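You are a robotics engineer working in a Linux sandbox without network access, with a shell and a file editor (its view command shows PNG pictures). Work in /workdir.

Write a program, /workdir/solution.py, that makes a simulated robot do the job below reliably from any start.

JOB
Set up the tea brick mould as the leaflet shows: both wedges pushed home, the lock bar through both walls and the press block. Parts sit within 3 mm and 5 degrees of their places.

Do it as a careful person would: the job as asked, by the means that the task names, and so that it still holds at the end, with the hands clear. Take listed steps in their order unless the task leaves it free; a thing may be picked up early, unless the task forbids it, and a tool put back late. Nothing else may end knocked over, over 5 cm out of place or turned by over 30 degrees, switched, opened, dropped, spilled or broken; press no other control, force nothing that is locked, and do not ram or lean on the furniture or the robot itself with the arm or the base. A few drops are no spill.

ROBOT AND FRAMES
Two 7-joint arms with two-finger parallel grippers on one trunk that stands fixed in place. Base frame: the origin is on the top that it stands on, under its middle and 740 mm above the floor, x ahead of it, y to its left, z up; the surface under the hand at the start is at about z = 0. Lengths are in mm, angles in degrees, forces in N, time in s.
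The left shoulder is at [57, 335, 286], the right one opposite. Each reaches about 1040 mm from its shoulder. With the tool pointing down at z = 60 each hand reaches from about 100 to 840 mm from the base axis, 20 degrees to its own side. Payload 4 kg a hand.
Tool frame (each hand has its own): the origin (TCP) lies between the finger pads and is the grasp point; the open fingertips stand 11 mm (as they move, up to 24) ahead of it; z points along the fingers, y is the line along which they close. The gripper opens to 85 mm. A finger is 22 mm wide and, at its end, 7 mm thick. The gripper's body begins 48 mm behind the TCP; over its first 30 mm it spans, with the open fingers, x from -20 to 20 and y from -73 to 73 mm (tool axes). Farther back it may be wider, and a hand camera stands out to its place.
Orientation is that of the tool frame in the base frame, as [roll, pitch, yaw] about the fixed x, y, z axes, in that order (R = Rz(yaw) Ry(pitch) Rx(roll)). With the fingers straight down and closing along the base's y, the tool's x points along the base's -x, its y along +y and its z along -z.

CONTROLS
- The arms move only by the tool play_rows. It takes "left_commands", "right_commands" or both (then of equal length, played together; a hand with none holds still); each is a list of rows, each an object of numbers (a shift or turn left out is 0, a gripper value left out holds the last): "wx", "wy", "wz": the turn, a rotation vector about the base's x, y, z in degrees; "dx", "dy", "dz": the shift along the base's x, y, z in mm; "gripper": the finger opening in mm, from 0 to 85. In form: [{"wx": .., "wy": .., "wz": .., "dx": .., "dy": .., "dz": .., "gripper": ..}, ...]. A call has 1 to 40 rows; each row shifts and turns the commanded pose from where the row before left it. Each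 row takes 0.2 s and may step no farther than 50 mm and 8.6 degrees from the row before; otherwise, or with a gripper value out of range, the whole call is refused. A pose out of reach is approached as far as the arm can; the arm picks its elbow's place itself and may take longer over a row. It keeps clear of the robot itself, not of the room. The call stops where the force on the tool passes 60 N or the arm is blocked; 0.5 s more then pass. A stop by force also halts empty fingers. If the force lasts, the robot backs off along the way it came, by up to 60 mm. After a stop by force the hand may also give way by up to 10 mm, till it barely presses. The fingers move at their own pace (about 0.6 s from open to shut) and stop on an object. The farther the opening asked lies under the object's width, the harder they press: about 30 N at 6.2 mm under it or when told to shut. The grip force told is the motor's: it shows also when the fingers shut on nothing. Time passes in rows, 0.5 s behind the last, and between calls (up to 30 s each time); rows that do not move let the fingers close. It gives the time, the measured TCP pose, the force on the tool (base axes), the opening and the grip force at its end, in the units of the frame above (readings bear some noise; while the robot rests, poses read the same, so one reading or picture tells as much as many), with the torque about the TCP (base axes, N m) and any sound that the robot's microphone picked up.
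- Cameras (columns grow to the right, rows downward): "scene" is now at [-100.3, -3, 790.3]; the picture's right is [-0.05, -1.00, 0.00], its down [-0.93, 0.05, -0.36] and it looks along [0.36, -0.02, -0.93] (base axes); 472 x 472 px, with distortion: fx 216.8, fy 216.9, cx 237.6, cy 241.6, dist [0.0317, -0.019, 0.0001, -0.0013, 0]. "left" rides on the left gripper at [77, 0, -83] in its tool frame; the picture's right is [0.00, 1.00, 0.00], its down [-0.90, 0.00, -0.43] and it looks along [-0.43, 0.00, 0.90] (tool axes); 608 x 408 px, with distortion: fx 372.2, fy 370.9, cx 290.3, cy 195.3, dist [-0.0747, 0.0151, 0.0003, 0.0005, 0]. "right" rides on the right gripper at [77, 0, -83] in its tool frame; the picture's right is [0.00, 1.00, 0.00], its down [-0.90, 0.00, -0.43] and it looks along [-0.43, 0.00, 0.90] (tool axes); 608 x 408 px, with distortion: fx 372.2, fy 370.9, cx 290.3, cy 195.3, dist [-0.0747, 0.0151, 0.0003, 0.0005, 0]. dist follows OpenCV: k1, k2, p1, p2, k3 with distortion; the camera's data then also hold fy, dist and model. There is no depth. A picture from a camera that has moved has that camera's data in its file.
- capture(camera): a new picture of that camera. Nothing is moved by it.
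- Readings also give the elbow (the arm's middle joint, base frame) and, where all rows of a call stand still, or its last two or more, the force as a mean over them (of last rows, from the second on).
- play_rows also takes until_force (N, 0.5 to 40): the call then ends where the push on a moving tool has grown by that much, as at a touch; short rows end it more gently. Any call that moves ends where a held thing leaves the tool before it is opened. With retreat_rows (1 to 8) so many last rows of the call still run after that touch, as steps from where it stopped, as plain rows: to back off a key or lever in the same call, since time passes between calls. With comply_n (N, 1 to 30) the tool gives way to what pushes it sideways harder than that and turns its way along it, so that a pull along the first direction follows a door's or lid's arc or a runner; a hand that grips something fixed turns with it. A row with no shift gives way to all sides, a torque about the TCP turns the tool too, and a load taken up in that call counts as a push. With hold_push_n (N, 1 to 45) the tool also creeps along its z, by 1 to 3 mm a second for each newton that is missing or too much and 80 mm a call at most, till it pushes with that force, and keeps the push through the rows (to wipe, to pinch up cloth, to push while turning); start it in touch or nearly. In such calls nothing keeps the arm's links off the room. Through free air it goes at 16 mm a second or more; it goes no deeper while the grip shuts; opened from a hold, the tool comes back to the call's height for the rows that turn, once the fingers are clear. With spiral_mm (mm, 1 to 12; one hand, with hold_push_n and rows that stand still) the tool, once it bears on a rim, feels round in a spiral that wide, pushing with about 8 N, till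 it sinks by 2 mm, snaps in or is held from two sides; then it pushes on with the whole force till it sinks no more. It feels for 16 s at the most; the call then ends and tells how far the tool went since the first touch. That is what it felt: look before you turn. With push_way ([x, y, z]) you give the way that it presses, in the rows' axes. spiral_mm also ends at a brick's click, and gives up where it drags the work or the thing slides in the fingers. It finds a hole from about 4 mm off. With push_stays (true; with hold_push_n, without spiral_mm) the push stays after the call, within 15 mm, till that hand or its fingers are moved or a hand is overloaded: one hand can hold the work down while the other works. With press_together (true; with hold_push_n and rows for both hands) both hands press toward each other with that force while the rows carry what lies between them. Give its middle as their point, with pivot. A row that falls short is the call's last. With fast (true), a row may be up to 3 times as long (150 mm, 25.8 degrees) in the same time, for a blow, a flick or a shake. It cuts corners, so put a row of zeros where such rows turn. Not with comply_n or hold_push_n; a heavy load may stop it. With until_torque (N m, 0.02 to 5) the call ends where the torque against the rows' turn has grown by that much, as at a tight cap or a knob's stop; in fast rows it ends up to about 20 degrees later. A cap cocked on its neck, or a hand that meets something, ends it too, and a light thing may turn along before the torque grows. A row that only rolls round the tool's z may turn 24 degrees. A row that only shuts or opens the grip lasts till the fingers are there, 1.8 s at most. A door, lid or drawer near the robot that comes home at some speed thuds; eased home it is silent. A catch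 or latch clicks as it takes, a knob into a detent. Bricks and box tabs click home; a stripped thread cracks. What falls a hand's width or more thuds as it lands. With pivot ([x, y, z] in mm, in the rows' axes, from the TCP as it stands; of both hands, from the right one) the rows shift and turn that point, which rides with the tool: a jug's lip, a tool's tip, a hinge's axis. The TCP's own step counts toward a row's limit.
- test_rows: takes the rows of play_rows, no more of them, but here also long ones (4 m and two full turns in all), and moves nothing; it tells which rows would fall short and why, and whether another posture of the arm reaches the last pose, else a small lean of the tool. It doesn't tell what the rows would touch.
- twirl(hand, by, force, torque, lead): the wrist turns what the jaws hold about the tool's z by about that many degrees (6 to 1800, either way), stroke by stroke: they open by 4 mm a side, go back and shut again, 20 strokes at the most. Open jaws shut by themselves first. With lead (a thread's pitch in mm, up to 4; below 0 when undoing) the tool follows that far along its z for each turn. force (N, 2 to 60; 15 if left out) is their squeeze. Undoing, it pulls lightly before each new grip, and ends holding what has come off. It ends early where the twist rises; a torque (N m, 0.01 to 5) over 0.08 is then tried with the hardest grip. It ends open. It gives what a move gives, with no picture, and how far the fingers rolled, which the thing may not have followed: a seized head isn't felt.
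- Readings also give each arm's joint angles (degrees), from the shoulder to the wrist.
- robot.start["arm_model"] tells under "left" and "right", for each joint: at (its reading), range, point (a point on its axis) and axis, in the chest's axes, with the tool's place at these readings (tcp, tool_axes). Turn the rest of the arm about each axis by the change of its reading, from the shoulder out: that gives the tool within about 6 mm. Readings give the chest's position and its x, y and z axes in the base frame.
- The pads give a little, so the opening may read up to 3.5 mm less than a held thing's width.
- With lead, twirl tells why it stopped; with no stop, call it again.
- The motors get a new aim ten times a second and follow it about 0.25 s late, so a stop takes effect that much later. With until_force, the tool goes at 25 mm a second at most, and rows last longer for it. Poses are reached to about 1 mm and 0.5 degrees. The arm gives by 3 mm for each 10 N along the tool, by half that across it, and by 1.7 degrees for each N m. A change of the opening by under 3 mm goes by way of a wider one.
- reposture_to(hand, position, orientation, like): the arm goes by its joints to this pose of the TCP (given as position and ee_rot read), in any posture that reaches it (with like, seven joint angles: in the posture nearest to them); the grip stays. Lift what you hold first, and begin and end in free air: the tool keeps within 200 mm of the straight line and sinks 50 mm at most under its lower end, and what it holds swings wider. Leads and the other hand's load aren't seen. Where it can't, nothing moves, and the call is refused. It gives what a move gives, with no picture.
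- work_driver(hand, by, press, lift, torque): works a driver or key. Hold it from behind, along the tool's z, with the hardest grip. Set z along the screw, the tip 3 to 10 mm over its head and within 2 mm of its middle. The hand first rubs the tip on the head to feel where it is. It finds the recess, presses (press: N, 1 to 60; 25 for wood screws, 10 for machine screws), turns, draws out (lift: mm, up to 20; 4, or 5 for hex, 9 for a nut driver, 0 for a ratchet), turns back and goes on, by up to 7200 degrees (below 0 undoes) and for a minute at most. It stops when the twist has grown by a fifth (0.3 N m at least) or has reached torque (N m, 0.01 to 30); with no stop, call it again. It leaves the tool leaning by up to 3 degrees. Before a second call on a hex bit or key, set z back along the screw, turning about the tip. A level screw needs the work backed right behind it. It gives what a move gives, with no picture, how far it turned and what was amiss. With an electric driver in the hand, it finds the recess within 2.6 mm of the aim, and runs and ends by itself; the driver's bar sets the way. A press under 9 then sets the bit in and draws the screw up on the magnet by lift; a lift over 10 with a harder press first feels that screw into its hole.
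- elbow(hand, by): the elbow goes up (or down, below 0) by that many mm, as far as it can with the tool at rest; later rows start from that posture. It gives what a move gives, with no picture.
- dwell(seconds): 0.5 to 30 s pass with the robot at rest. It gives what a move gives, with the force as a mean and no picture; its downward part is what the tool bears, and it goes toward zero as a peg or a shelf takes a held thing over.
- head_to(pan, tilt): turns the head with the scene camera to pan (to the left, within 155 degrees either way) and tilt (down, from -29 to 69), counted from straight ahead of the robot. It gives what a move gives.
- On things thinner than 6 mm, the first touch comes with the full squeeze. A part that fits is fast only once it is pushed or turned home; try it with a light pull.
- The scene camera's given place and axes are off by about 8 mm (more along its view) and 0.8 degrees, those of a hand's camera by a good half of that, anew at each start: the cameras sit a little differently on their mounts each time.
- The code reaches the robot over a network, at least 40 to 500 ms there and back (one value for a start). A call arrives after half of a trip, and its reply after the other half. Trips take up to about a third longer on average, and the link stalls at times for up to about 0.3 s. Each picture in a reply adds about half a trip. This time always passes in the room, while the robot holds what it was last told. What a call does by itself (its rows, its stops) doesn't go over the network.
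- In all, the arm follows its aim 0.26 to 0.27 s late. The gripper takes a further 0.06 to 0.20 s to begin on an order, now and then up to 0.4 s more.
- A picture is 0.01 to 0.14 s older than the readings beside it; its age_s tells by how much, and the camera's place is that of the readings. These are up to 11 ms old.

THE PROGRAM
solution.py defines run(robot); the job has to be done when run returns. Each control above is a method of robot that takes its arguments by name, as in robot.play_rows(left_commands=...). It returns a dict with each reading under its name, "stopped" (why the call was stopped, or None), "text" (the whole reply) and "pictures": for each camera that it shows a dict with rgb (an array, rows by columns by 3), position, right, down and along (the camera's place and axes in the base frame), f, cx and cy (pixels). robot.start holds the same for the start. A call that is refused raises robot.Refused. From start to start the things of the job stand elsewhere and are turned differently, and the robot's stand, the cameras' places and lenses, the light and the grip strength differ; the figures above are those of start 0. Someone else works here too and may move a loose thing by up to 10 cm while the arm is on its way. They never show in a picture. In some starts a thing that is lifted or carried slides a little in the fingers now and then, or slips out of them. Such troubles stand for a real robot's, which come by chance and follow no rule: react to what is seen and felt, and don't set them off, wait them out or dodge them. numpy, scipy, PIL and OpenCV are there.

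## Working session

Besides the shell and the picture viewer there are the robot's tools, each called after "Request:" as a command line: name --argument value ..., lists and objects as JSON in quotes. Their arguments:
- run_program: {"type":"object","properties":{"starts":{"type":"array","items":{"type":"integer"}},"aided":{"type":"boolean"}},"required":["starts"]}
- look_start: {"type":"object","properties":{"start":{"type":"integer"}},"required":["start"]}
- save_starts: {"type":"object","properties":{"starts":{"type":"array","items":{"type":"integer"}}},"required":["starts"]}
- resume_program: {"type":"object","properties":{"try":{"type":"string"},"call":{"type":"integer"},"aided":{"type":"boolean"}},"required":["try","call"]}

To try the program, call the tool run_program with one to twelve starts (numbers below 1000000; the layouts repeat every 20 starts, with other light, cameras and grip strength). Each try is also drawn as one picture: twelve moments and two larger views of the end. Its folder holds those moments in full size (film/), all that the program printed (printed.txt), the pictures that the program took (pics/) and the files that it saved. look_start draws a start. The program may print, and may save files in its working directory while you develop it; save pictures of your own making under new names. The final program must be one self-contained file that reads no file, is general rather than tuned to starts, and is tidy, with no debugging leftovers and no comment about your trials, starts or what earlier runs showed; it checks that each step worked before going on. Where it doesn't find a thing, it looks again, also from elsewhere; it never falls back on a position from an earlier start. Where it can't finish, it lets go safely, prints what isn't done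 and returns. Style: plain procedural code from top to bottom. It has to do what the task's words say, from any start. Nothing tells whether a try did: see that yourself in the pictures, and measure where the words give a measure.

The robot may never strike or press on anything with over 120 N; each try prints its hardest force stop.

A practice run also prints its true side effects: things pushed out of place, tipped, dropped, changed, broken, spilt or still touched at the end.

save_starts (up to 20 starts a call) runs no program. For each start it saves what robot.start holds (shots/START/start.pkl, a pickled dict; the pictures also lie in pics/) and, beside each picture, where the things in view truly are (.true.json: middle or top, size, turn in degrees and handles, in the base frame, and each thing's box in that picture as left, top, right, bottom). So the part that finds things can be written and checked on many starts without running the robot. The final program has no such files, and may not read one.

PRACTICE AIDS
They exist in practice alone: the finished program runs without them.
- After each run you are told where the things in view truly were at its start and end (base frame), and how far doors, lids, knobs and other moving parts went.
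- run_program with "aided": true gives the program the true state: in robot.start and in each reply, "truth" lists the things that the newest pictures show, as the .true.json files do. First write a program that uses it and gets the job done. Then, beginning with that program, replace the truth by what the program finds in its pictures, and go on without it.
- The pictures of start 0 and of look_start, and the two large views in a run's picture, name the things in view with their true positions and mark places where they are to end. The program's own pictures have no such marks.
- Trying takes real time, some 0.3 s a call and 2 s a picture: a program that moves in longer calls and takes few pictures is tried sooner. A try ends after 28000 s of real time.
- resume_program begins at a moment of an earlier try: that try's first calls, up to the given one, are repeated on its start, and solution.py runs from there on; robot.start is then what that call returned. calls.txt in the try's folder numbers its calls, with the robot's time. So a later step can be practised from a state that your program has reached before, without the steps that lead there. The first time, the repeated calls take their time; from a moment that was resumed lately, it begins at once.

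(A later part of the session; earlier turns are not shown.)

```bash
cd /workdir && cat src/c_find.py src/d_arm.py
```

```text
# ---------------------------------------------------------------- finding things by colour and outline

# Colour against the mat's, in logarithms: the range of red over blue, of green over both, and of brightness.
COLOURS = {'mat': ((-0.09, 0.09), (-0.03, 0.025), (-1.0, 0.22)),
           'paper': ((0.14, 0.45), (-0.05, 0.04), (0.05, 1.2)),
           'bed': ((0.05, 0.36), (0.035, 0.12), (-1.6, -0.1)),
           'plate': ((0.55, 1.25), (0.115, 0.24), (-0.7, 0.8)),
           'long wall': ((0.4, 1.0), (-0.035, 0.035), (-1.3, 0.3)),
           'short wall': ((0.4, 1.0), (-0.035, 0.035), (-1.3, 0.3)),
           'wedge': ((0.1, 0.95), (-0.17, -0.045), (-1.7, 0.3)),
           'press block': ((0.45, 1.0), (0.04, 0.115), (-0.8, 0.6)),
           'lock bar': ((0.14, 0.45), (-0.04, 0.03), (-0.4, 1.0))}
CELL = 5
FLOOR_PLAN = np.stack(np.meshgrid(np.arange(-100, 760, CELL), np.arange(-1000, 1000, CELL), [TABLE], indexing='ij'), -1)[:, :, 0]


def colour_share(view, name):
    """For each pixel, from 0 to 1, how well it has the named colour. The bluest large area is the mat."""
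    if 'tones' not in view:
        red, green, blue = np.log(view['image'] + 4).transpose(2, 0, 1)
        tones = np.stack([red - blue, green - (red + blue) / 2, green], -1)
        lit = tones[green > np.log(70)]
        mat = lit[abs(lit[:, 0] - np.percentile(lit[:, 0], 15)) < 0.06]
        view['tones'] = tones - np.median(mat, axis=0)
    if name not in view:
        low, high = np.transpose(COLOURS[name])
        beyond = np.maximum(low - view['tones'], view['tones'] - high) / (0.06, 0.015, 0.15)
        view[name] = np.clip(1 - beyond.max(2), 0, 1).astype(np.float32)
    return view[name]


def point_at(view, pixel, height):
    """The point at that height which the camera sees at the pixel."""
    flat = cv2.undistortPoints(np.array([[(pixel - view['middle']) / view['focal']]]), np.eye(3), view['distortion'])
    camera = camera_of(view)
    sight = camera[:3, :3] @ [*flat[0, 0], 1]
    return camera[:3, 3] + sight * (height - camera[2, 3]) / sight[2]


def outline(view, thing, corner, size):
    """Masks of the thing and of a ring around it, in a window of the picture."""
    mask = np.zeros(size, np.uint8)
    pixels = project(view, apply(thing['pose'], SHAPES[thing['kind']]['corners'])) - corner
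    for solid in np.round(pixels * 16).astype(np.int32).reshape(-1, 8, 2):
        cv2.fillConvexPoly(mask, cv2.convexHull(solid), 1, shift=4)
    return mask, cv2.dilate(mask, np.ones((9, 9), np.uint8)) - mask


def best_outline(view, likeness, kind, pixel, yaws):
    """Near the pixel, the yaw and pixel at which the outline of an upright part fits best, and how well."""
    shape = SHAPES[kind]
    place = point_at(view, pixel, shape['centre'][2])
    scale = view['focal'][0] / (camera_of(view)[2, 3] - 60)
    radius = int(scale * 1.1 * shape['radius']) + 6
    slack = radius // 3
    u, v = np.clip(pixel, 0, np.array(likeness.shape[::-1]) - 1)
    window = np.pad(likeness, radius + slack)[v:, u:][:2 * (radius + slack) + 1, :2 * (radius + slack) + 1]
    results = []
    for yaw in yaws:
        thing = dict(kind=kind, pose=frame(*place[:2], 0, yaw) @ shape['rests'][0])
        mask, ring = outline(view, thing, pixel - radius, (2 * radius + 1,) * 2)
        pattern = (mask / (mask.sum() + 1) - 0.7 * ring / (ring.sum() + 1)).astype(np.float32)
        _, score, _, shift = cv2.minMaxLoc(cv2.matchTemplate(window, pattern, cv2.TM_CCORR))
        results.append((score, yaw, np.add((u - slack, v - slack), shift)))
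    return max(results, key=lambda result: result[0])


def guesses(view, kind, known):
    """Rough poses, with their merit, at which that kind of part may stand on a patch of its colour."""
    shape = SHAPES[kind]
    colour = colour_share(view, kind).copy()
    likeness = (colour + 1 - colour_share(view, 'mat')) / 2
    for thing in known:
        colour[outline(view, thing, (0, 0), colour.shape)[0] > 0] = 0
    patches = (cv2.GaussianBlur(colour, (0, 0), 3 if kind == 'bed' else 1.2) > 0.45).astype(np.uint8)
    _, _, stats, middles = cv2.connectedComponentsWithStats(patches)
    size = np.sort(np.ptp(shape['corners'], axis=0)) * view['focal'][0] / camera_of(view)[2, 3]
    fitting = (stats[:, 4] > 0.35 * size[0] * size[2]) & (stats[:, 2:4].max(1) < 2.5 * norm(size))
    found = []
    for middle in middles[1:][fitting[1:]]:
        score, yaw, pixel = best_outline(view, likeness, kind, middle.astype(int), range(0, 360, 12))
        if score > 0.35:
            score, yaw, pixel = best_outline(view, likeness, kind, pixel, range(yaw - 9, yaw + 10, 3))
            x, y, _ = point_at(view, pixel, shape['centre'][2])
            found.append((score, frame(x, y, 0, yaw) @ shape['rests'][0]))
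    return found


def looks_right(views, thing):
    """How well, in its best picture, a thing has its own colour inside its outline and the mat around it."""
    best = 0
    for view in views:
        if in_picture(view, project(view, centre_of(thing)[None]))[0]:
            mask, ring = outline(view, thing, (0, 0), view['image'].shape[:2])
            own, around = (colour_share(view, name)[area > 0].sum() / (area.sum() + 1)
                           for name, area in ((thing['kind'], mask), ('mat', ring)))
            best = max(best, min(1, own / 0.5) * min(1, around / 0.7) ** 2)
    return best


def own_colour(views, thing, others):
    """The share of a thing's visible surface that has its own colour, in its best picture."""
    points, best = apply(thing['pose'], SHAPES[thing['kind']]['surface']), 0
    for view in views:
        lifted = points + 0.5 * unit(camera_of(view)[:3, 3] - points)
        u, v = np.round(project(view, lifted[in_sight(view, [thing, *without(others, thing)], lifted)])).astype(int).T
        best = max(best, colour_share(view, thing['kind'])[v, u].sum() / (len(u) + 3))
    return best


def fit_either_way(views, thing, others, reach=0):
    """Fit a thing that stands on the table, also turned by half a turn if its two sides differ; tell how well it agrees."""
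    results, others = [], without(others, thing)
    for yaw in (0, 180) if thing['kind'] in ('long wall', 'wedge') else (0,):
        trial = dict(thing, pose=thing['pose'] @ frame(yaw=yaw))
        fit(views, [trial], ON_TABLE, others, reach=reach)
        results.append((evidence(views, trial, others), trial['pose']))
    thing['pose'] = max(results, key=lambda result: result[0])[1]
    return agreement(views, thing, others)


def find(views, kind, known, least=0.58):
    """A thing of that kind that stands free on the mat and is not among the known ones; None if there is none."""
    rough = sorted((guess for view in views for guess in guesses(view, kind, known)), key=lambda guess: -guess[0])
    found = []
    for _, pose in rough[:20]:
        thing = dict(kind=kind, pose=pose)
        if not any(overlaps(thing, other) for other in known):
            thing['score'] = fit_either_way(views, thing, known) * looks_right(views, thing)
            found.append(thing)
    found = [thing for thing in found if thing['score'] > least and not any(overlaps(thing, other) for other in known)]
    return max(found, key=lambda thing: thing['score'], default=None)


def map_table(views):
    """Note where the mat is bare and where unknown things stand, and put a steep ramp on the front edge of every leaflet."""
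    cells = FLOOR_PLAN.reshape(-1, 3)
    bare, paper = np.zeros((2, *FLOOR_PLAN.shape[:2]), bool)
    for view in views:
        pixels = project(view, cells)
        seen = in_picture(view, pixels).reshape(bare.shape)
        pixels = pixels.reshape(*bare.shape, 2)
        bare |= seen & (sample(colour_share(view, 'mat'), pixels) > 0.6)
        paper |= seen & (sample(colour_share(view, 'paper'), pixels) > 0.6)
    paper = cv2.morphologyEx(paper.astype(np.uint8), cv2.MORPH_CLOSE, np.ones((13, 13), np.uint8))
    paper = cv2.morphologyEx(paper & ~bare, cv2.MORPH_OPEN, np.ones((7, 13), np.uint8))
    paper[FLOOR_PLAN[..., 0] < 300] = 0
    columns = np.flatnonzero(paper.any(0))[::2]
    feet = FLOOR_PLAN[paper.argmax(0)[columns], columns] - (CELL / 2, 0, 0)
    ramp = [(0.5 * height, 0, height) for height in range(0, 280, 12)]
    STATE['leaflets'] = (feet[:, None] + ramp).reshape(-1, 3)
    known = np.vstack([apply(thing['pose'], SHAPES[thing['kind']]['surface']) for thing in STATE['things']])
    covered = FLOOR_PLAN[ndimage.binary_opening(~bare, np.ones((3, 3)))][:, :2]
    STATE.update(bare=bare, occupied=covered[KDTree(known[:, :2]).query(covered)[0] > 30])


# ---------------------------------------------------------------- finding a part that has fallen

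def lattice(low, high, spacing):
    return np.stack(np.meshgrid(*map(np.arange, low, high, [spacing] * 3), indexing='ij'), -1)


def colour_votes(view, kind, known, cells):
    """For each cell of space, from -1 to 1, how well the picture shows an unknown part of that kind there."""
    colour = colour_share(view, kind)
    fresh = np.ones(colour.shape, bool)
    for thing in known:
        if COLOURS[thing['kind']] == COLOURS[kind]:
            fresh &= outline(view, thing, (0, 0), colour.shape)[0] == 0
    size = np.sort(np.ptp(SHAPES[kind]['corners'], axis=0)) * view['focal'][0] / (camera_of(view)[2, 3] - 100)
    _, patches, stats, _ = cv2.connectedComponentsWithStats((fresh & (colour > 0.5)).astype(np.uint8))
    fresh &= (patches == 0) | (stats[patches, 4] < 3 * size[1] * size[2])
    by_pixel = colour * np.where(fresh, 2, 1.1) - 1
    votes = np.zeros(cells.shape[:3], np.float32)
    for layer, points in zip(votes, cells.reshape(len(cells), -1, 3)):
        seen = in_sight(view, known, points)
        u, v = np.round(project(view, points[seen])).astype(int).T
        layer.flat[seen] = by_pixel[v, u]
    return votes


def skin(kind, random):
    """Random points just under the surface of a part, from its centre, and the outward normals there."""
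    shape = SHAPES[kind]
    points = random.uniform(shape['corners'].min(0), shape['corners'].max(0), (3000, 3))
    normals = sum(np.outer(~inside(kind, points + 2 * way), way) for way in [*np.eye(3), *-np.eye(3)])
    keep = np.flatnonzero(inside(kind, points) & normals.any(1))[:150]
    return points[keep] - shape['centre'], normals[keep]


def likely_poses(views, kind, known, spot):
    """Poses near a spot in which a part covers most of its colour, the best first: random ones climb, and the worst drop out."""
    random, shape = np.random.default_rng(0), SHAPES[kind]
    reach = 1.3 * shape['radius'] + 30
    cells = lattice((*spot[:2] - reach, TABLE - 2), spot + reach, 3)
    votes = np.stack([colour_votes(view, kind, known, cells) for view in views], -1)
    votes[[0, -1]] = votes[:, [0, -1]] = votes[:, :, [0, -1]] = -2
    for thing in known:
        for layer, points in zip(votes, apply(inv(thing['pose']), cells)):
            layer[inside(thing['kind'], points.reshape(-1, 3), 1).reshape(layer.shape[:2])] = -2
    points, normals = skin(kind, random)
    sights = unit(np.array([camera_of(view)[:3, 3] - spot for view in views]))
    chances = np.maximum(votes.mean(3).ravel(), 1e-4) ** 2
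    places = random.choice(cells.reshape(-1, 3), 5000, p=chances / chances.sum())
    turns, merits = Rotation.random(len(places), random).as_matrix(), np.full(len(places), -np.inf)
    for stride in np.geomspace(20, 1, 100):
        new_places = places + random.normal(0, stride / 3, places.shape)
        new_turns = Rotation.from_rotvec(random.normal(0, stride, places.shape), degrees=True).as_matrix() @ turns
        filled = (new_places[:, None] + points @ new_turns.swapaxes(1, 2) - cells[0, 0, 0]) / 3
        x, y, z = np.clip(filled + 0.5, 0, np.array(cells.shape[:3]) - 1).astype(int).transpose(2, 0, 1)
        new_merits = (votes[x, y, z] * abs(normals @ (sights @ new_turns).swapaxes(1, 2))).sum((1, 2))
        better = new_merits > merits
        places[better], turns[better], merits[better] = new_places[better], new_turns[better], new_merits[better]
        keep = np.argsort(-merits)[:int(0.965 * len(merits))]
        places, turns, merits = places[keep], turns[keep], merits[keep]
    poses = np.tile(np.eye(4), (len(places), 1, 1))
    poses[:, :3, :3], poses[:, :3, 3] = turns, places - turns @ shape['centre']
    return poses


def turned_over(kind):
    """The turns of a part, in its own frame, after which it fills about the same box."""
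    corners = SHAPES[kind]['corners']
    size, middle = np.ptp(corners, axis=0), frame(*(corners.min(0) + corners.max(0)) / 2)
    return [moved(middle, 0, turn.as_rotvec(degrees=True)) @ inv(middle) for turn in Rotation.create_group('O')
            if abs(abs(turn.apply(size)) - size).max() < 3]


def best_of(views, kind, known, poses):
    """Fit a part freely from each of these poses; give the one that the pictures bear out best."""
    things = [dict(kind=kind, pose=pose, handled=True) for pose in poses]
    for thing in things:
        fit(views, [thing], ADRIFT, known, widths=(8, 5, 3, 2, 1.5))
    return max(things, key=lambda thing: evidence(views, thing, known) * min(1, own_colour(views, thing, known) / 0.5))


def find_anyhow(views, kind, known, spot):
    """The part of that kind near a spot, however it lies and whatever it rests on; None if there is none."""
    poses = []
    for pose in likely_poses(views, kind, known, spot):
        if all(max(map(norm, difference(pose, other))) > 8 for other in poses):
            poses.append(pose)
    thing = best_of(views, kind, known, poses[:25])
    thing = best_of(views, kind, known, [thing['pose'] @ turn for turn in turned_over(kind)])
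    thing['score'] = agreement(views, thing, known) * min(1, own_colour(views, thing, known) / 0.3)
    return thing if thing['score'] > 0.6 and evidence(views, thing, known) > 30 else None


# ---------------------------------------------------------------- reach and clearance

SHOULDERS = {'left': np.array([60, 330, 285.8]), 'right': np.array([60, -330, 285.8])}
SIDE = {'left': 1, 'right': -1}
UPPER_ARM, FOREARM, WRIST_TO_TCP = 420.8, 314.4, 309.4
DOWN = frame(roll=180)
HAND_MARGINS = np.array([0, 0, 0, 1, 1, 1, 1, 2, 3, 5, 3, 3])
TRAVEL_FLOOR = 56


def joints_for(hand, pose):
    """The joint angles that reach a pose (or each of many) with the elbow up; a stretched or folded arm if out of reach."""
    x, y, z = (pose[..., :3, 3] - WRIST_TO_TCP * pose[..., :3, 2] - SHOULDERS[hand]).T
    span = np.clip(np.sqrt(x * x + y * y + z * z), 110, UPPER_ARM + FOREARM - 0.01)
    bend = np.arccos((span ** 2 - UPPER_ARM ** 2 - FOREARM ** 2) / (2 * UPPER_ARM * FOREARM))
    swing = np.arctan2(y, x)
    lean = np.arctan2(np.hypot(x, y), z) - np.arctan2(FOREARM * np.sin(bend), UPPER_ARM + FOREARM * np.cos(bend))
    forearm = Rotation.from_euler('yz', np.transpose([lean + bend, swing]))
    (xx, yx, _), (xy, yy, _), (xz, yz, zz) = (forearm.inv().as_matrix() @ pose[..., :3, :3] * [-1, -1, 1]).T
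    sign = np.where(xz >= 0, 1, -1)
    roll = np.arctan2(sign * yz, sign * xz)
    tilt = sign * np.arccos(np.clip(zz, -1, 1))
    twist = np.arctan2(yx - xy, xx + yy) - roll
    side = SIDE[hand]
    return wrap(np.degrees([-side * swing, lean, 0 * lean, bend, side * roll, tilt, side * twist]))


def pose_for(hand, joints):
    swing, lean, _, bend, roll, tilt, twist = joints
    side = SIDE[hand]
    return (frame(*SHOULDERS[hand], -side * swing, lean) @ frame(z=UPPER_ARM, pitch=bend)
            @ frame(z=FOREARM, yaw=side * roll, pitch=tilt) @ frame(z=WRIST_TO_TCP, yaw=side * twist + 180))


def halfway(hand, start, end):
    return pose_for(hand, (joints_for(hand, start) + joints_for(hand, end)) / 2)


def leeway(hand, pose):
    """Degrees left to the nearest joint limit, or mm from the gripper to a shoulder; below zero where the arm should not go."""
    swing, _, _, bend, roll, tilt, twist = joints_for(hand, pose)
    x, y, z = (pose[..., :3, 3] - 70 * pose[..., :3, 2]).T
    to_shoulder = norm([x - 60, abs(y) - 330, np.maximum(z - 320, 0)], axis=0) - 128
    return np.min([bend - 14, 2 * (142.5 - bend), 112 - abs(tilt), 168 - abs(twist),
                   168 - abs(wrap(roll + twist)), 150 - abs(swing), to_shoulder], axis=0)


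def column(foot, head, radius):
    ring = radius * np.array([(np.cos(angle), np.sin(angle), 0) for angle in np.arange(16) * np.pi / 8])
    return (np.linspace(foot, head, int(norm(np.subtract(head, foot)) / 15) + 2)[:, None] + ring).reshape(-1, 3)


def obstacles(hand, spared=None):
    """Surface points of all that the hand must keep clear of, each with the margin that it asks for."""
    side = -SIDE[hand]
    robot = np.vstack([column((0, 0, 0), (0, 0, 110), 50), column((0, 0, 110), (-130, 0, 790), 22),
                       column((60, 330, 0), (60, 330, 340), 46), column((60, -330, 0), (60, -330, 340), 46),
                       column((60, 330 * side, 286), (155, 510 * side, 650), 50)])
    groups = [(robot, 20), (STATE['leaflets'], 6)]
    for thing in without(STATE['things'], spared):
        groups.append((apply(thing['pose'], SHAPES[thing['kind']]['surface']), 4 if is_loose(thing) else 1.2))
    return np.vstack([np.insert(points, 3, margin, axis=1) for points, margin in groups])


def box_clearance(boxes, extra, pose, around, floor):
    """The least room left between boxes at a pose and the obstacles or a floor, after their margins."""
    low, high = boxes[:, ::2], boxes[:, 1::2]
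    local = apply(inv(pose), around[:, :3])
    local[:, 1] = abs(local[:, 1])
    near = ((local > low.min(0) - 50) & (local < high.max(0) + 50)).all(1)
    gaps = norm(np.maximum(np.maximum(low[:, None] - local[near], local[near] - high[:, None]), 0), axis=2)
    up = pose[2, :3] * (1, -np.sign(pose[2, 1]), 1)
    heights = pose[2, 3] + np.minimum(low * up, high * up).sum(1) - floor
    return min((gaps - around[near, 3] - extra[:, None]).min(initial=30), (heights - extra).min())


def clearance(pose, opening, around, floor=1.2):
    return box_clearance(hand_boxes(min(opening, 85)), HAND_MARGINS, pose, around, floor)


def load_clearance(kind, pose, around, floor):
    corners = SHAPES[kind]['corners']
    bounds = np.stack([corners.min(0), corners.max(0)], 1).reshape(1, 6)
    return box_clearance(bounds, np.zeros(1), pose, around, floor)


# ---------------------------------------------------------------- moving

def command(control, **arguments):
    STATE['reply'] = getattr(STATE['robot'], control)(**arguments)
    return STATE['reply']


def reading(hand, name):
    return STATE['reply'][f'{hand}_{name}']


def tool_of(hand):
    roll, pitch, yaw = reading(hand, 'ee_rot')
    return frame(*reading(hand, 'position'), yaw, pitch, roll)


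def look(hand):
    picture = STATE['robot'].capture(camera=hand)['pictures'][hand]
    return make_view(picture, hand, tool_of(hand), reading(hand, 'opening'))


def rows_between(start, end, pace):
    shift, turn = difference(start, end)
    count = int(max(norm(shift) / pace, norm(turn) / 7.5)) + 1
    return [dict(zip(('dx', 'dy', 'dz', 'wx', 'wy', 'wz'), map(float, np.r_[shift, turn] / count)))] * count


def follow_load(hand):
    """Carry the held part's pose along with the hand, and notice if the fingers have lost it."""
    load = STATE['load'].get(hand)
    if load:
        load['thing']['pose'] = tool_of(hand) @ load['in_hand']
        if reading(hand, 'opening') < load['width'] - 5:
            del STATE['load'][hand]
            STATE['dropped'].add(load['thing']['kind'])
            raise Setback(f"the {load['thing']['kind']} slipped out of the fingers")


def play(hand, rows, **options):
    """Play any number of rows; tell why they were stopped, if they were."""
    stopped = None
    while rows and not stopped:
        stopped = command('play_rows', **{hand + '_commands': rows[:40]}, **options)['stopped']
        rows = rows[40:]
    follow_load(hand)
    return stopped


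def pause(count, **row):
    return [dict(row, dx=0)] * count


def line_to(hand, pose, pace=20, **options):
    """Go straight to a pose. The arm scatters round its aim by half a millimetre, so a small miss counts only in part."""
    start = tool_of(hand)
    shift, turn = difference(STATE['aim'][hand], start)
    if norm(shift) < 2 and norm(turn) < 1:
        start = moved(STATE['aim'][hand], 0.4 * shift, 0.4 * turn)
    STATE['aim'][hand] = pose
    return play(hand, rows_between(start, pose, pace) + pause(2), **options)


def set_fingers(hand, opening):
    play(hand, pause(3, gripper=float(min(opening, 85))))


def route(hand, start, end, opening, load=None):
    """A free way from start to end: straight moves out, swings by the joints, straight moves in. None if there is none.

    It is a list of poses, each with whether the joints swing to it.
    """
    around = obstacles(hand, load and load['thing'])

    def room(pose, floor):
        gap = clearance(pose, opening, around, floor)
        return min(gap, load_clearance(load['thing']['kind'], pose @ load['in_hand'], around, floor)) if load else gap

    def can_slide(here, there):
        """Never closer to anything than at the outset, or than the margins allow."""
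        shift, least = there[:3, 3] - here[:3, 3], min(0, room(here, -50)) - 1
        steps = np.linspace(0, shift, int(norm(shift) / 25) + 2)
        return leeway(hand, there) > -2 and all(room(moved(here, step), -50) > least for step in steps)

    def can_swing(here, there, needed):
        here, there = joints_for(hand, here), joints_for(hand, there)
        steps = np.linspace(here, there, int(abs(here - there).max() / 3) + 2)
        return all(room(pose_for(hand, joints), TRAVEL_FLOOR) >= needed for joints in steps)

    def exits(pose, height):
        """Straight ways from a pose to about that height, where there is room to swing."""
        top = next((raised(pose, rise) for rise in np.arange(height - pose[2, 3], 0, -10)
                    if leeway(hand, raised(pose, rise)) > 0), pose)
        ways = [[pose, top]]
        for shift in ((90, 0, 0), (70, -70 * np.sign(pose[1, 3]), 0), (-70, 0, 0), (150, 0, 0)):
            ways += [[pose, top, moved(top, shift)], [pose, moved(pose, shift), moved(top, shift)]][:1 + (pose[2, 3] > 110)]
        return [way for way in ways if room(way[-1], TRAVEL_FLOOR) >= 8 and all(map(can_slide, way, way[1:]))]

    lowest = 240 if max(start[2, 3], end[2, 3]) > 330 else 0
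    heights = [height for height in (0, 120, 150, 180, 210, 240, 290, 340, 400) if height >= lowest]
    options = []
    for height in heights:
        for out, back in itertools.product(exits(start, height), exits(end, height)):
            middle = halfway(hand, out[-1], back[-1])
            detours = [[]] + [[moved(middle, (shift, 0, max(0, height - middle[2, 3])))] for shift in (-80, 80, -180)]
            options += [(max(height, 100) + 25 * len(out + back + detour) - 3 * needed, needed, out, detour, back)
                        for detour, needed in itertools.product(detours, (20, 8))]
        for _, needed, out, detour, back in sorted(options, key=lambda option: option[0]):
            swings = [out[-1], *detour, back[-1]]
            if all(leeway(hand, pose) > 0 for pose in detour) and all(map(can_swing, swings, swings[1:], [needed] * 2)):
                return [(pose, False) for pose in out[1:]] + [(pose, True) for pose in swings[1:]] + [
                    (pose, False) for pose in back[-2::-1]]
        options = []
    return None


def swing_to(hand, pose, splits=2):
    """Go to a pose in free air by the joints, ending with the elbow straight up; in shorter swings if that is refused."""
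    angles = Rotation.from_matrix(pose[:3, :3]).as_euler('xyz', degrees=True)
    try:
        stopped = command('reposture_to', hand=hand, position=pose[:3, 3].tolist(), orientation=angles.tolist(),
                          like=joints_for(hand, pose).tolist())['stopped']
    except STATE['robot'].Refused as refusal:
        if not splits:
            raise Setback(f'the {hand} arm cannot go there: {refusal}') from None
        for stop in (halfway(hand, tool_of(hand), pose), pose):
            swing_to(hand, stop, splits - 1)
        return
    follow_load(hand)
    if stopped:
        raise Setback(f'the {hand} hand was held up on its way')


def travel(hand, end, opening=None):
    """Take the hand, with what it holds, to a pose in free air; the fingers change their opening once it has risen."""
    openings = reading(hand, 'opening'), opening or reading(hand, 'opening')
    stops = route(hand, tool_of(hand), end, max(openings), STATE['load'].get(hand))
    if stops is None:
        raise Setback(f'no free way for the {hand} hand')
    for stop, by_joints in stops:
        if max(map(norm, difference(tool_of(hand), stop))) > 3:
            if by_joints:
                swing_to(hand, stop)
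            elif line_to(hand, stop):
                raise Setback(f'the {hand} hand was held up on its way')
        if opening and abs(opening - reading(hand, 'opening')) > 3:
            set_fingers(hand, opening)
    if max(map(norm, difference(tool_of(hand), end))) > 8:
        raise Setback(f'the {hand} hand did not arrive')


def parking_pose(hand):
    return frame(300, 760 * SIDE[hand], 380, 60 * SIDE[hand]) @ DOWN


def make_way_for(hand):
    other = HANDS[hand == 'left']
    if norm(difference(tool_of(other), parking_pose(other))[0]) > 30:
        travel(other, parking_pose(other))
```

```bash
cd /workdir && cat src/e_survey.py src/f_plan.py
```

```text
# ---------------------------------------------------------------- looking around

WANTED = {'bed': 1, 'press block': 1, 'long wall': 2, 'plate': 1, 'short wall': 2, 'wedge': 2, 'lock bar': 1}
ORDER = ('plate', 'long wall', 'long wall', 'short wall', 'short wall', 'wedge', 'wedge', 'press block', 'lock bar')
IN_SEAT = (0.5, 0.5, 0.1, 0.3, 0.1, 0.4)
SURVEYS = ([(330, 450), (330, 150)], [(450, 120), (450, 400), (280, 680)], [(230, 30), (380, 580), (400, 280)])


def the_bed():
    return STATE['things'][0]


def seated(kind):
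    return [part for part in the_bed()['parts'] if part['kind'] == kind]


def parts_done():
    return len(the_bed()['parts']) if STATE['things'] else 0


def overhead_pose(x, y):
    """The tool pose from which the hand's camera looks almost straight down from high above that spot."""
    return frame(x, y, 520, pitch=-20) @ DOWN @ frame(*-NOMINAL_MOUNT[:3, 3])


def survey(spots):
    views = []
    for hand in HANDS:
        if abs(tool_of(HANDS[hand == 'left'])[1, 3]) < 400:
            make_way_for(hand)
        for x, y in spots:
            travel(hand, overhead_pose(x, y * SIDE[hand]), 85)
            views.append(look(hand))
    return views


def viewpoints(hand, target, count):
    """Up to `count` reachable tool poses that see the target from close by and from different sides."""
    around = obstacles(hand)
    options = []
    for distance, pitch, yaw in itertools.product((240, 320, 420), (0, -20, 15, -40), range(0, 360, 15)):
        camera = frame(*target, yaw, pitch) @ DOWN @ moved(NOMINAL_MOUNT, -NOMINAL_MOUNT[:3, 3]) @ frame(z=-distance)
        pose = camera @ inv(NOMINAL_MOUNT)
        if leeway(hand, pose) > 4 and clearance(pose, 85, around) > 25:
            options.append((distance / 4 + abs(pitch), yaw, pose))
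    chosen = []
    while options and len(chosen) < count:
        chosen.append(min(options, key=lambda option: option[0] - min([abs(wrap(option[1] - other[1])) for other in chosen] + [120])))
        options = [option for option in options if abs(wrap(option[1] - chosen[-1][1])) > 25]
    return sorted((pose for _, _, pose in chosen), key=lambda pose: joints_for(hand, pose)[6])


def look_around(spot, count):
    """Close pictures of a spot from several sides, by each hand in turn."""
    for hand in HANDS[::-1]:
        make_way_for(hand)
        for pose in viewpoints(hand, spot, count):
            travel(hand, pose, 85)
            yield look(hand)


def calibrate(bed, views):
    """Find how the hand cameras sit on their mounts, by looking at the bed from several sides."""
    fit(views, [bed], ON_TABLE, reach=14, calibrate=True)
    close = []
    for view in look_around(centre_of(bed), 4):
        close.append(view)
        fit(views + close, [bed], ON_TABLE, reach=30, calibrate=True)
    if min((agreement([view], bed) for view in close), default=0) < 0.5:
        raise Setback('the pictures of the bed do not agree')
    return close


def missing_parts():
    known = [thing['kind'] for thing in STATE['things']]
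    return [kind for kind, count in WANTED.items() for _ in range(count - known.count(kind))]


def find_fallen(views, kind):
    """A part that lies anyhow, or None: find its colour over the mat, then look there from several sides."""
    cells = lattice((0, -600, 3), (660, 600, 130), 6)
    mat = ndimage.binary_closing(STATE['bare'], np.ones((45, 45)))
    votes = sum(colour_votes(view, kind, STATE['things'], cells) for view in views)
    votes = ndimage.gaussian_filter(np.maximum(votes, 0) ** 2, 1.5) * np.exp(-norm(cells - centre_of(the_bed()), axis=3) / 300)
    votes[~mat[tuple(((cells - FLOOR_PLAN[0, 0]) // CELL).astype(int).T[:2])].T] = 0
    for _ in range(4):
        spot = cells.reshape(-1, 3)[votes.argmax()]
        votes[norm(cells - spot, axis=3) < 60] = 0
        close = list(look_around(spot, 3))
        if close and (thing := find_anyhow(close, kind, STATE['things'], spot)):
            return thing
    return None


def find_parts(views):
    """Find the loose parts: first those that stand as they did, with more pictures while any is missing, then the others."""
    for spots in (*SURVEYS[1:], None):
        for kind in missing_parts():
            if kind not in STATE['dropped'] and (thing := find(views, kind, STATE['things'])):
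                STATE['things'].append(thing)
        if spots and missing_parts():
            views += survey(spots)
    map_table(views)
    for kind in missing_parts():
        if thing := find_in_seat(views, kind) or find_fallen(views, kind):
            STATE['things'].append(thing)


def first_look():
    """Find the bed, calibrate the hand cameras on it, and find the parts."""
    STATE.update(things=[], mount={hand: NOMINAL_MOUNT for hand in HANDS})
    views, beds = [], []
    for spots in SURVEYS:
        if not beds:
            views += survey(spots)
            map_table(views)
            beds = [bed for view in views if (bed := find([view], 'bed', [], least=0.45))]
    if not beds:
        raise Setback('the bed is not to be seen')
    STATE['things'] = [dict(max(beds, key=lambda bed: bed['score']), parts=[])]
    close = calibrate(the_bed(), views)
    find_parts(views)
    fit(views + close, STATE['things'], ON_TABLE, widths=(3, 2, 1.5), calibrate=True)
    STATE['calibrated'] = True


def find_mould(views):
    """Find the bed again, with the parts that sit in it; tell whether it is there."""
    bed, results = the_bed(), []
    rough = [pose for view in views for _, pose in guesses(view, 'bed', [])]
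    last = bed['pose']
    for pose in [last, *rough, *(pose @ frame(yaw=180) for pose in rough)]:
        put(bed, pose)
        fit(views, [bed], ON_TABLE, bed['parts'], reach=8)
        mould = [bed, *bed['parts']]
        score = np.mean([agreement(views, thing, mould) for thing in mould]) * min(1, agreement(views, bed, mould) / 0.55)
        results.append((score - norm(difference(last, bed['pose'])[1]) / 3000, bed['pose']))
    score, pose = max(results, key=lambda result: result[0])
    put(bed, pose if score > 0.4 else last)
    return score > 0.4


def check_seat(views, part):
    """Measure a part that should be in its seat, or the bar along its holes; tell how well the pictures bear that out."""
    slides = part['kind'] == 'lock bar'
    fit(views, [part], (5, 0.5, 0.1, 0.1, 0.1, 0.4) if slides else IN_SEAT, STATE['things'], axes=part['pose'], widths=(4, 2, 1.5))
    return agreement(views, part, STATE['things']) * min(1, own_colour(views, part, STATE['things']) / 0.3)


def find_in_seat(views, kind):
    """The part that is next in turn, now added to the mould, if it has come to rest in its seat after all; else None."""
    if (kind,) != ORDER[parts_done():][:1]:
        return None
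    outs = range(-64, 65, 4) if kind == 'lock bar' else (0,)
    trials = [dict(kind=kind, seat=goal['seat'], pose=goal['pose'] @ frame(out)) for goal in seats_for(kind)[:4] for out in outs]
    scores = [check_seat(views, trial) for trial in trials]
    if max(scores) < 0.6:
        return None
    the_bed()['parts'].append(trials[np.argmax(scores)])
    return the_bed()['parts'][-1]


def look_again():
    """After a setback nothing is taken for granted: find the mould and all loose parts afresh."""
    views = survey(SURVEYS[0])
    for spots in SURVEYS[1:]:
        if find_mould(views):
            break
        views += survey(spots)
    STATE['things'] = [the_bed(), *the_bed()['parts']]
    find_parts(views)


# ---------------------------------------------------------------- choosing a grip

# Ways to hold each kind of part: the axis along which the fingers close, its width there, and spots for the fingertips.
HOLDS = {'plate': [(1, 52.4, [(x, 0, 7) for x in (0, -20, 20)]), (2, 10.6, [(x, 0, 5.3) for x in (-25, 0, 25)])],
         'long wall': [(1, 14.8, [(x, 0, 54) for x in (0, -24, 24)] + [(x, 0, 18) for x in (-24, 24)]),
                       (2, 71.8, [(x, 0, 35.9) for x in (-45, -24, 0, 24, 45)])],
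         'short wall': [(1, 11.9, [(x, 0, 25) for x in (0, -8, 8)] + [(x, 0, 18) for x in (-21, 21)]),
                        (0, 62.6, [(0, 0, 22)]), (2, 35.8, [(x, 0, 17.9) for x in (-18, 0, 18)])],
         'wedge': [(0, 39.8, [(0, y, 30) for y in (4, 6, 8, 11, 14)] + [(0, -1, 24), (0, -2, 10)]), (1, 15.8, [(0, 0, 28)]),
                   (2, 37.8, [(0, -2.5, 18.9)])],
         'press block': [(1, 13.7, [(x, 0, 48) for x in (0, -20, 20)]), (1, 52.4, [(x, 0, 6.7) for x in (0, -25, 25)]),
                         (2, 61.8, [(x, 0, 30.9) for x in (-20, 20)])],
         'lock bar': [(axis, 9.9, [(x, 0, 5) for x in (-20, 20)]) for axis in (1, 2)]}
# Where each kind of part sits on the bed, on one side or at one end; the other is half a turn away.
SEATS = {'plate': frame(z=15.4), 'long wall': frame(0, 34.5, 10.3), 'short wall': frame(48.2, 0, 18.2, 90),
         'wedge': frame(0, 50.4, 18.2), 'press block': frame(z=40.6), 'lock bar': frame(z=61.8, yaw=90)}
LEANS = sorted({*range(-70, 71, 10), -25, 25})
HOVER = 78
# How the open hand may come at a part: its roll about the fingertips, and by how much it is wider than the part.
ROOMY, TIGHT = [(0, 16)], [(0, 16), (5, 16), (-5, 16), (0, 9), (10, 16), (-10, 16)]
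# Where the hand has no room to go lower, it lets a wedge go this far over its seat, with the thin end in the pocket.
WEDGE_SHORT = 14
# How far out of its seat the bar is when it comes down beside the mould, and when the hand takes its second grip.
BAR_START, BAR_REGRIP = 116, 38


def seats_for(kind):
    """The goals on the bed that a part of this kind may still go to. The bar may slide in from either side."""
    seats = [frame(yaw=turn) @ SEATS[kind] for turn in (0, 180)]
    if kind == 'short wall':
        seats += [seat @ frame(yaw=180) for seat in seats]
    taken = [part['seat'][:2, 3] for part in seated(kind)]
    sides = (1, -1) if kind == 'lock bar' else (0,)
    shorts = (0, WEDGE_SHORT) if kind == 'wedge' else (0,)
    return [dict(seat=seat, pose=the_bed()['pose'] @ seat @ frame(y=short / 12), side=side, short=short, cost=short / 3)
            for seat, side, short in itertools.product(seats, sides, shorts)
            if all(norm(seat[:2, 3] - place) > 5 for place in taken)]


def free_places(thing):
    """Goals on bare spots of the mat where a part can be set down, to be gripped afresh."""
    spots = FLOOR_PLAN[::3, ::3][STATE['bare'][::3, ::3]][:, :2]
    around = obstacles('left', thing)
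    room = KDTree(np.vstack([around[around[:, 2] < 140, :2], STATE['occupied']])).query(spots)[0]
    reach = norm(SHAPES[thing['kind']]['corners'][:, :2], axis=1).max()
    goals = []
    for ideal in ((380, 0), (400, 300), (400, -300)):
        costs = norm(spots - ideal, axis=1) / 100 + np.maximum(0, 110 - room) / 15 + 100 * (room < reach + 12)
        if costs.min() < 100:
            goals += [dict(pose=frame(*spots[costs.argmin()], 0, yaw) @ rest, cost=costs.min() / 3, dead_end=0)
                      for rest, yaw in itertools.product(SHAPES[thing['kind']]['rests'], range(0, 360, 30))]
    return goals


def turns_needed(kind, pose):
    """How many quarter turns in the hand it takes to stand a resting part upright."""
    up = pose[2, :3]
    if up[2] > 0.9:
        return 0
    return 1 if abs(up[2]) < 0.5 and any(axis < 2 and abs(up[axis]) < 0.5 for axis, _, _ in HOLDS[kind]) else 2


def grips(kind, pose):
    """Tool poses, in the frame of a resting part, that come at it from above; the part's width there; their costs."""
    found = []
    for axis, width, spots in HOLDS[kind]:
        closing, downward = np.eye(3)[axis], -pose[2, :3]
        if abs(downward @ closing) > 0.5:
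            continue
        downward = unit(downward - closing * (downward @ closing))
        for spot, sign, lean in itertools.product(spots, (1, -1), LEANS):
            grip = frame(*spot)
            grip[:3, :3] = np.transpose([np.cross(sign * closing, downward), sign * closing, downward])
            grip = grip @ frame(pitch=lean)
            lever = norm(np.cross(spot - SHAPES[kind]['centre'], downward))
            for depth in (10, 6, 3, 0, -3, -6)[:6 if turns_needed(kind, pose) else 4]:
                tool = backed(grip, finger_reach(width) - depth)
                area = inside(kind, apply(tool, pad_points(width))).sum()
                if area > 60:
                    found.append((tool, width, lever / 15 - depth / 8 + 100 / area))
    return map(np.array, zip(*found))


def way_in(kind, goal, grip):
    """Poses that the tool goes through as it brings a part to a goal, from the outside in."""
    if goal.get('side'):
        poses = [goal['pose'] @ frame(goal['side'] * out) @ grip for out in (BAR_START, 2 * BAR_REGRIP, BAR_REGRIP)]
        return [raised(poses[0], 45), *poses]
    top = 80 if 'seat' not in goal else {'plate': 65, 'long wall': 80, 'press block': 55}.get(kind, 78)
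    return [raised(goal['pose'] @ grip, rise) for rise in np.maximum((top, 25, 10, 0), goal.get('short', 0))]


def taking_pose(pose, plan):
    """Where the tool takes the part: at the grip, but rolled about the fingertips if there is little room."""
    reach = finger_reach(plan['width'])
    return pose @ plan['grip'] @ frame(z=reach, roll=plan['roll']) @ frame(z=-reach)


def failures(hand, tools):
    """How often the hand has had no success at about this tool pose, or at each of many."""
    return sum(norm((tools - failed) * (60, 60, 60, 1), axis=(-2, -1)) < 22 for failed in STATE['failed'][hand])


def can_take(thing, pose, plan, around):
    """Whether the open hand gets to that grip, and closes, without touching anything else."""
    own = np.insert(apply(pose, SHAPES[thing['kind']]['surface']), 3, 0, axis=1)
    tool, width = taking_pose(pose, plan), plan['width']
    pads = [apply(inv(pose) @ tool, pad_points(width) + (0, side * (width / 2 - 4), 0)) for side in (1, -1)]
    return (clearance(tool, width, around) > 0 and clearance(pose @ plan['grip'], width + 4, own) > 0
            and all(clearance(backed(tool, distance), plan['opening'], around) > 0 for distance in (0.7, 25, 50, HOVER))
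            and clearance(raised(tool, 45), width, around) > 0 and leeway(plan['hand'], tool) > 0
            and all(inside(thing['kind'], pad).sum() > 35 for pad in pads))


def plans(thing, pose, goals, approaches):
    """For each goal that a part at this pose can be brought to in one grip, the best plan; the best first."""
    kind = thing['kind']
    all_grips, widths, grip_costs = grips(kind, pose)
    options, most_lean = [], 55 if approaches is ROOMY else 72
    for hand in HANDS:
        tools = pose @ all_grips
        slack = np.min([leeway(hand, poses) for poses in (tools, backed(tools, HOVER), raised(tools, 45))], axis=0)
        misses = failures(hand, tools)
        for number, goal in enumerate(goals):
            way = way_in(kind, goal, all_grips)
            least = np.min([slack, leeway(hand, way[0]), leeway(hand, way[-1])], axis=0)
            lean = np.degrees(np.arccos(np.clip(-np.maximum(tools[:, 2, 2], way[-1][:, 2, 2]), -1, 1)))
            costs = goal['cost'] + grip_costs + 2 * misses + lean / 10 + np.maximum(0, 20 - least) / 5
            options += [(costs[index], hand, index, number) for index in np.flatnonzero((least > 0) & (lean < most_lean))]
    around = {hand: obstacles(hand, thing) for hand in HANDS}
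    takes, reached = {}, set()
    for cost, hand, index, number in sorted(options):
        if (hand, index) not in takes:
            tries = [dict(thing=thing, hand=hand, grip=all_grips[index], width=widths[index], roll=roll,
                          opening=min(widths[index] + spare, 85)) for roll, spare in approaches]
            takes[hand, index] = next((plan for plan in tries if can_take(thing, pose, plan, around[hand])), None)
        plan, goal = takes[hand, index], goals[number]
        if plan and number not in reached and all(clearance(tool, plan['width'] + spare, around[hand]) > 0
                                                  for spare in (7, 0) for tool in way_in(kind, goal, plan['grip'])[::-1]):
            reached.add(number)
            yield dict(plan, goal=goal, cost=cost)


def first_carry(thing, pose, carries, places, approaches):
    """The plan for the first of so many carries that take a part from this pose to a seat; None if there is none."""
    kind = thing['kind']
    if turns_needed(kind, pose) >= carries:
        return None
    if carries == 1:
        return next(plans(thing, pose, seats_for(kind), approaches), None)
    goals = [goal for goal in places if max(turns_needed(kind, goal['pose']), goal['dead_end']) < carries - 1]
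    for plan in plans(thing, pose, goals, approaches):
        if first_carry(thing, plan['goal']['pose'], carries - 1, places, approaches):
            return plan
        plan['goal']['dead_end'] = carries - 1
    return None


def loose_parts(kind):
    """The parts of this kind that may be taken next, the nearest to the mould first; only that one if it lies on the mould."""
    def distance(thing):
        return norm((centre_of(thing) - centre_of(the_bed()))[:2])

    parts = sorted((thing for thing in STATE['things'] if thing['kind'] == kind and is_loose(thing)), key=distance)
    if not parts:
        raise Setback(f'no loose {kind} is to be seen')
    return parts[:1] if distance(parts[0]) < 110 else parts


def next_carry(choices):
    """The best plan for any of these parts: straight to its seat if it can be, else by way of the table. None if there is none."""
    for carries, approaches in ((1, ROOMY), (1, TIGHT), (2, ROOMY), (3, ROOMY), (2, TIGHT), (3, TIGHT), (4, TIGHT)):
        found = [plan for thing in choices if (plan := first_carry(thing, thing['pose'], carries, free_places(thing), approaches))]
        if found:
            return min(found, key=lambda plan: plan['cost'])
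    return None


def pushes(thing):
    """Ways to push a part into the open with the shut fingertips, the best first: the hand, the tool pose and the shift."""
    own, others = apply(thing['pose'], SHAPES[thing['kind']]['surface']), without(STATE['things'], thing)
    around = {hand: obstacles(hand, thing) for hand in HANDS}
    tree, options = KDTree(np.vstack([around['left'][:, :3], np.insert(STATE['occupied'], 2, 10, axis=1)])), []
    for angle in range(0, 360, 10):
        heading = frame(*centre_of(thing)[:2], 0, angle)
        for length in range(5, 85, 5):
            shift = length * heading[:3, 0]
            if any(overlaps(dict(thing, pose=moved(thing['pose'], shift)), other) for other in others):
                break
            if length % 20 == 0:
                options.append((length / 12 - np.minimum(tree.query(own + shift)[0], 50).mean(), heading, shift))
    for _, heading, shift in sorted(options, key=lambda option: option[0]):
        local = apply(inv(heading), own)
        lane = local[abs(local[:, 1]) < 16]
        for height, lean, yaw, hand in itertools.product(np.arange(lane[:, 2].min() + 2, lane[:, 2].max() - 3, 4),
                                                         (20, 0, 40), (0, 180), HANDS):
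            tip = heading @ frame(lane[:, 0].min() - 16, 0, height + 11 * np.sin(np.radians(lean)), pitch=-lean)
            tool = backed(tip @ frame(yaw=yaw) @ DOWN, finger_reach(0))
            way = [backed(tool, distance) for distance in (0, 25, 50, HOVER)]
            way += [moved(tool, share * shift) for share in (0.25, 0.5, 0.75, 1)]
            if (not failures(hand, tool) and leeway(hand, np.array(way)).min() > 0
                    and all(clearance(pose, 0, around[hand]) > 0 for pose in way)):
                yield hand, tool, shift + 5 * heading[:3, 0]
```

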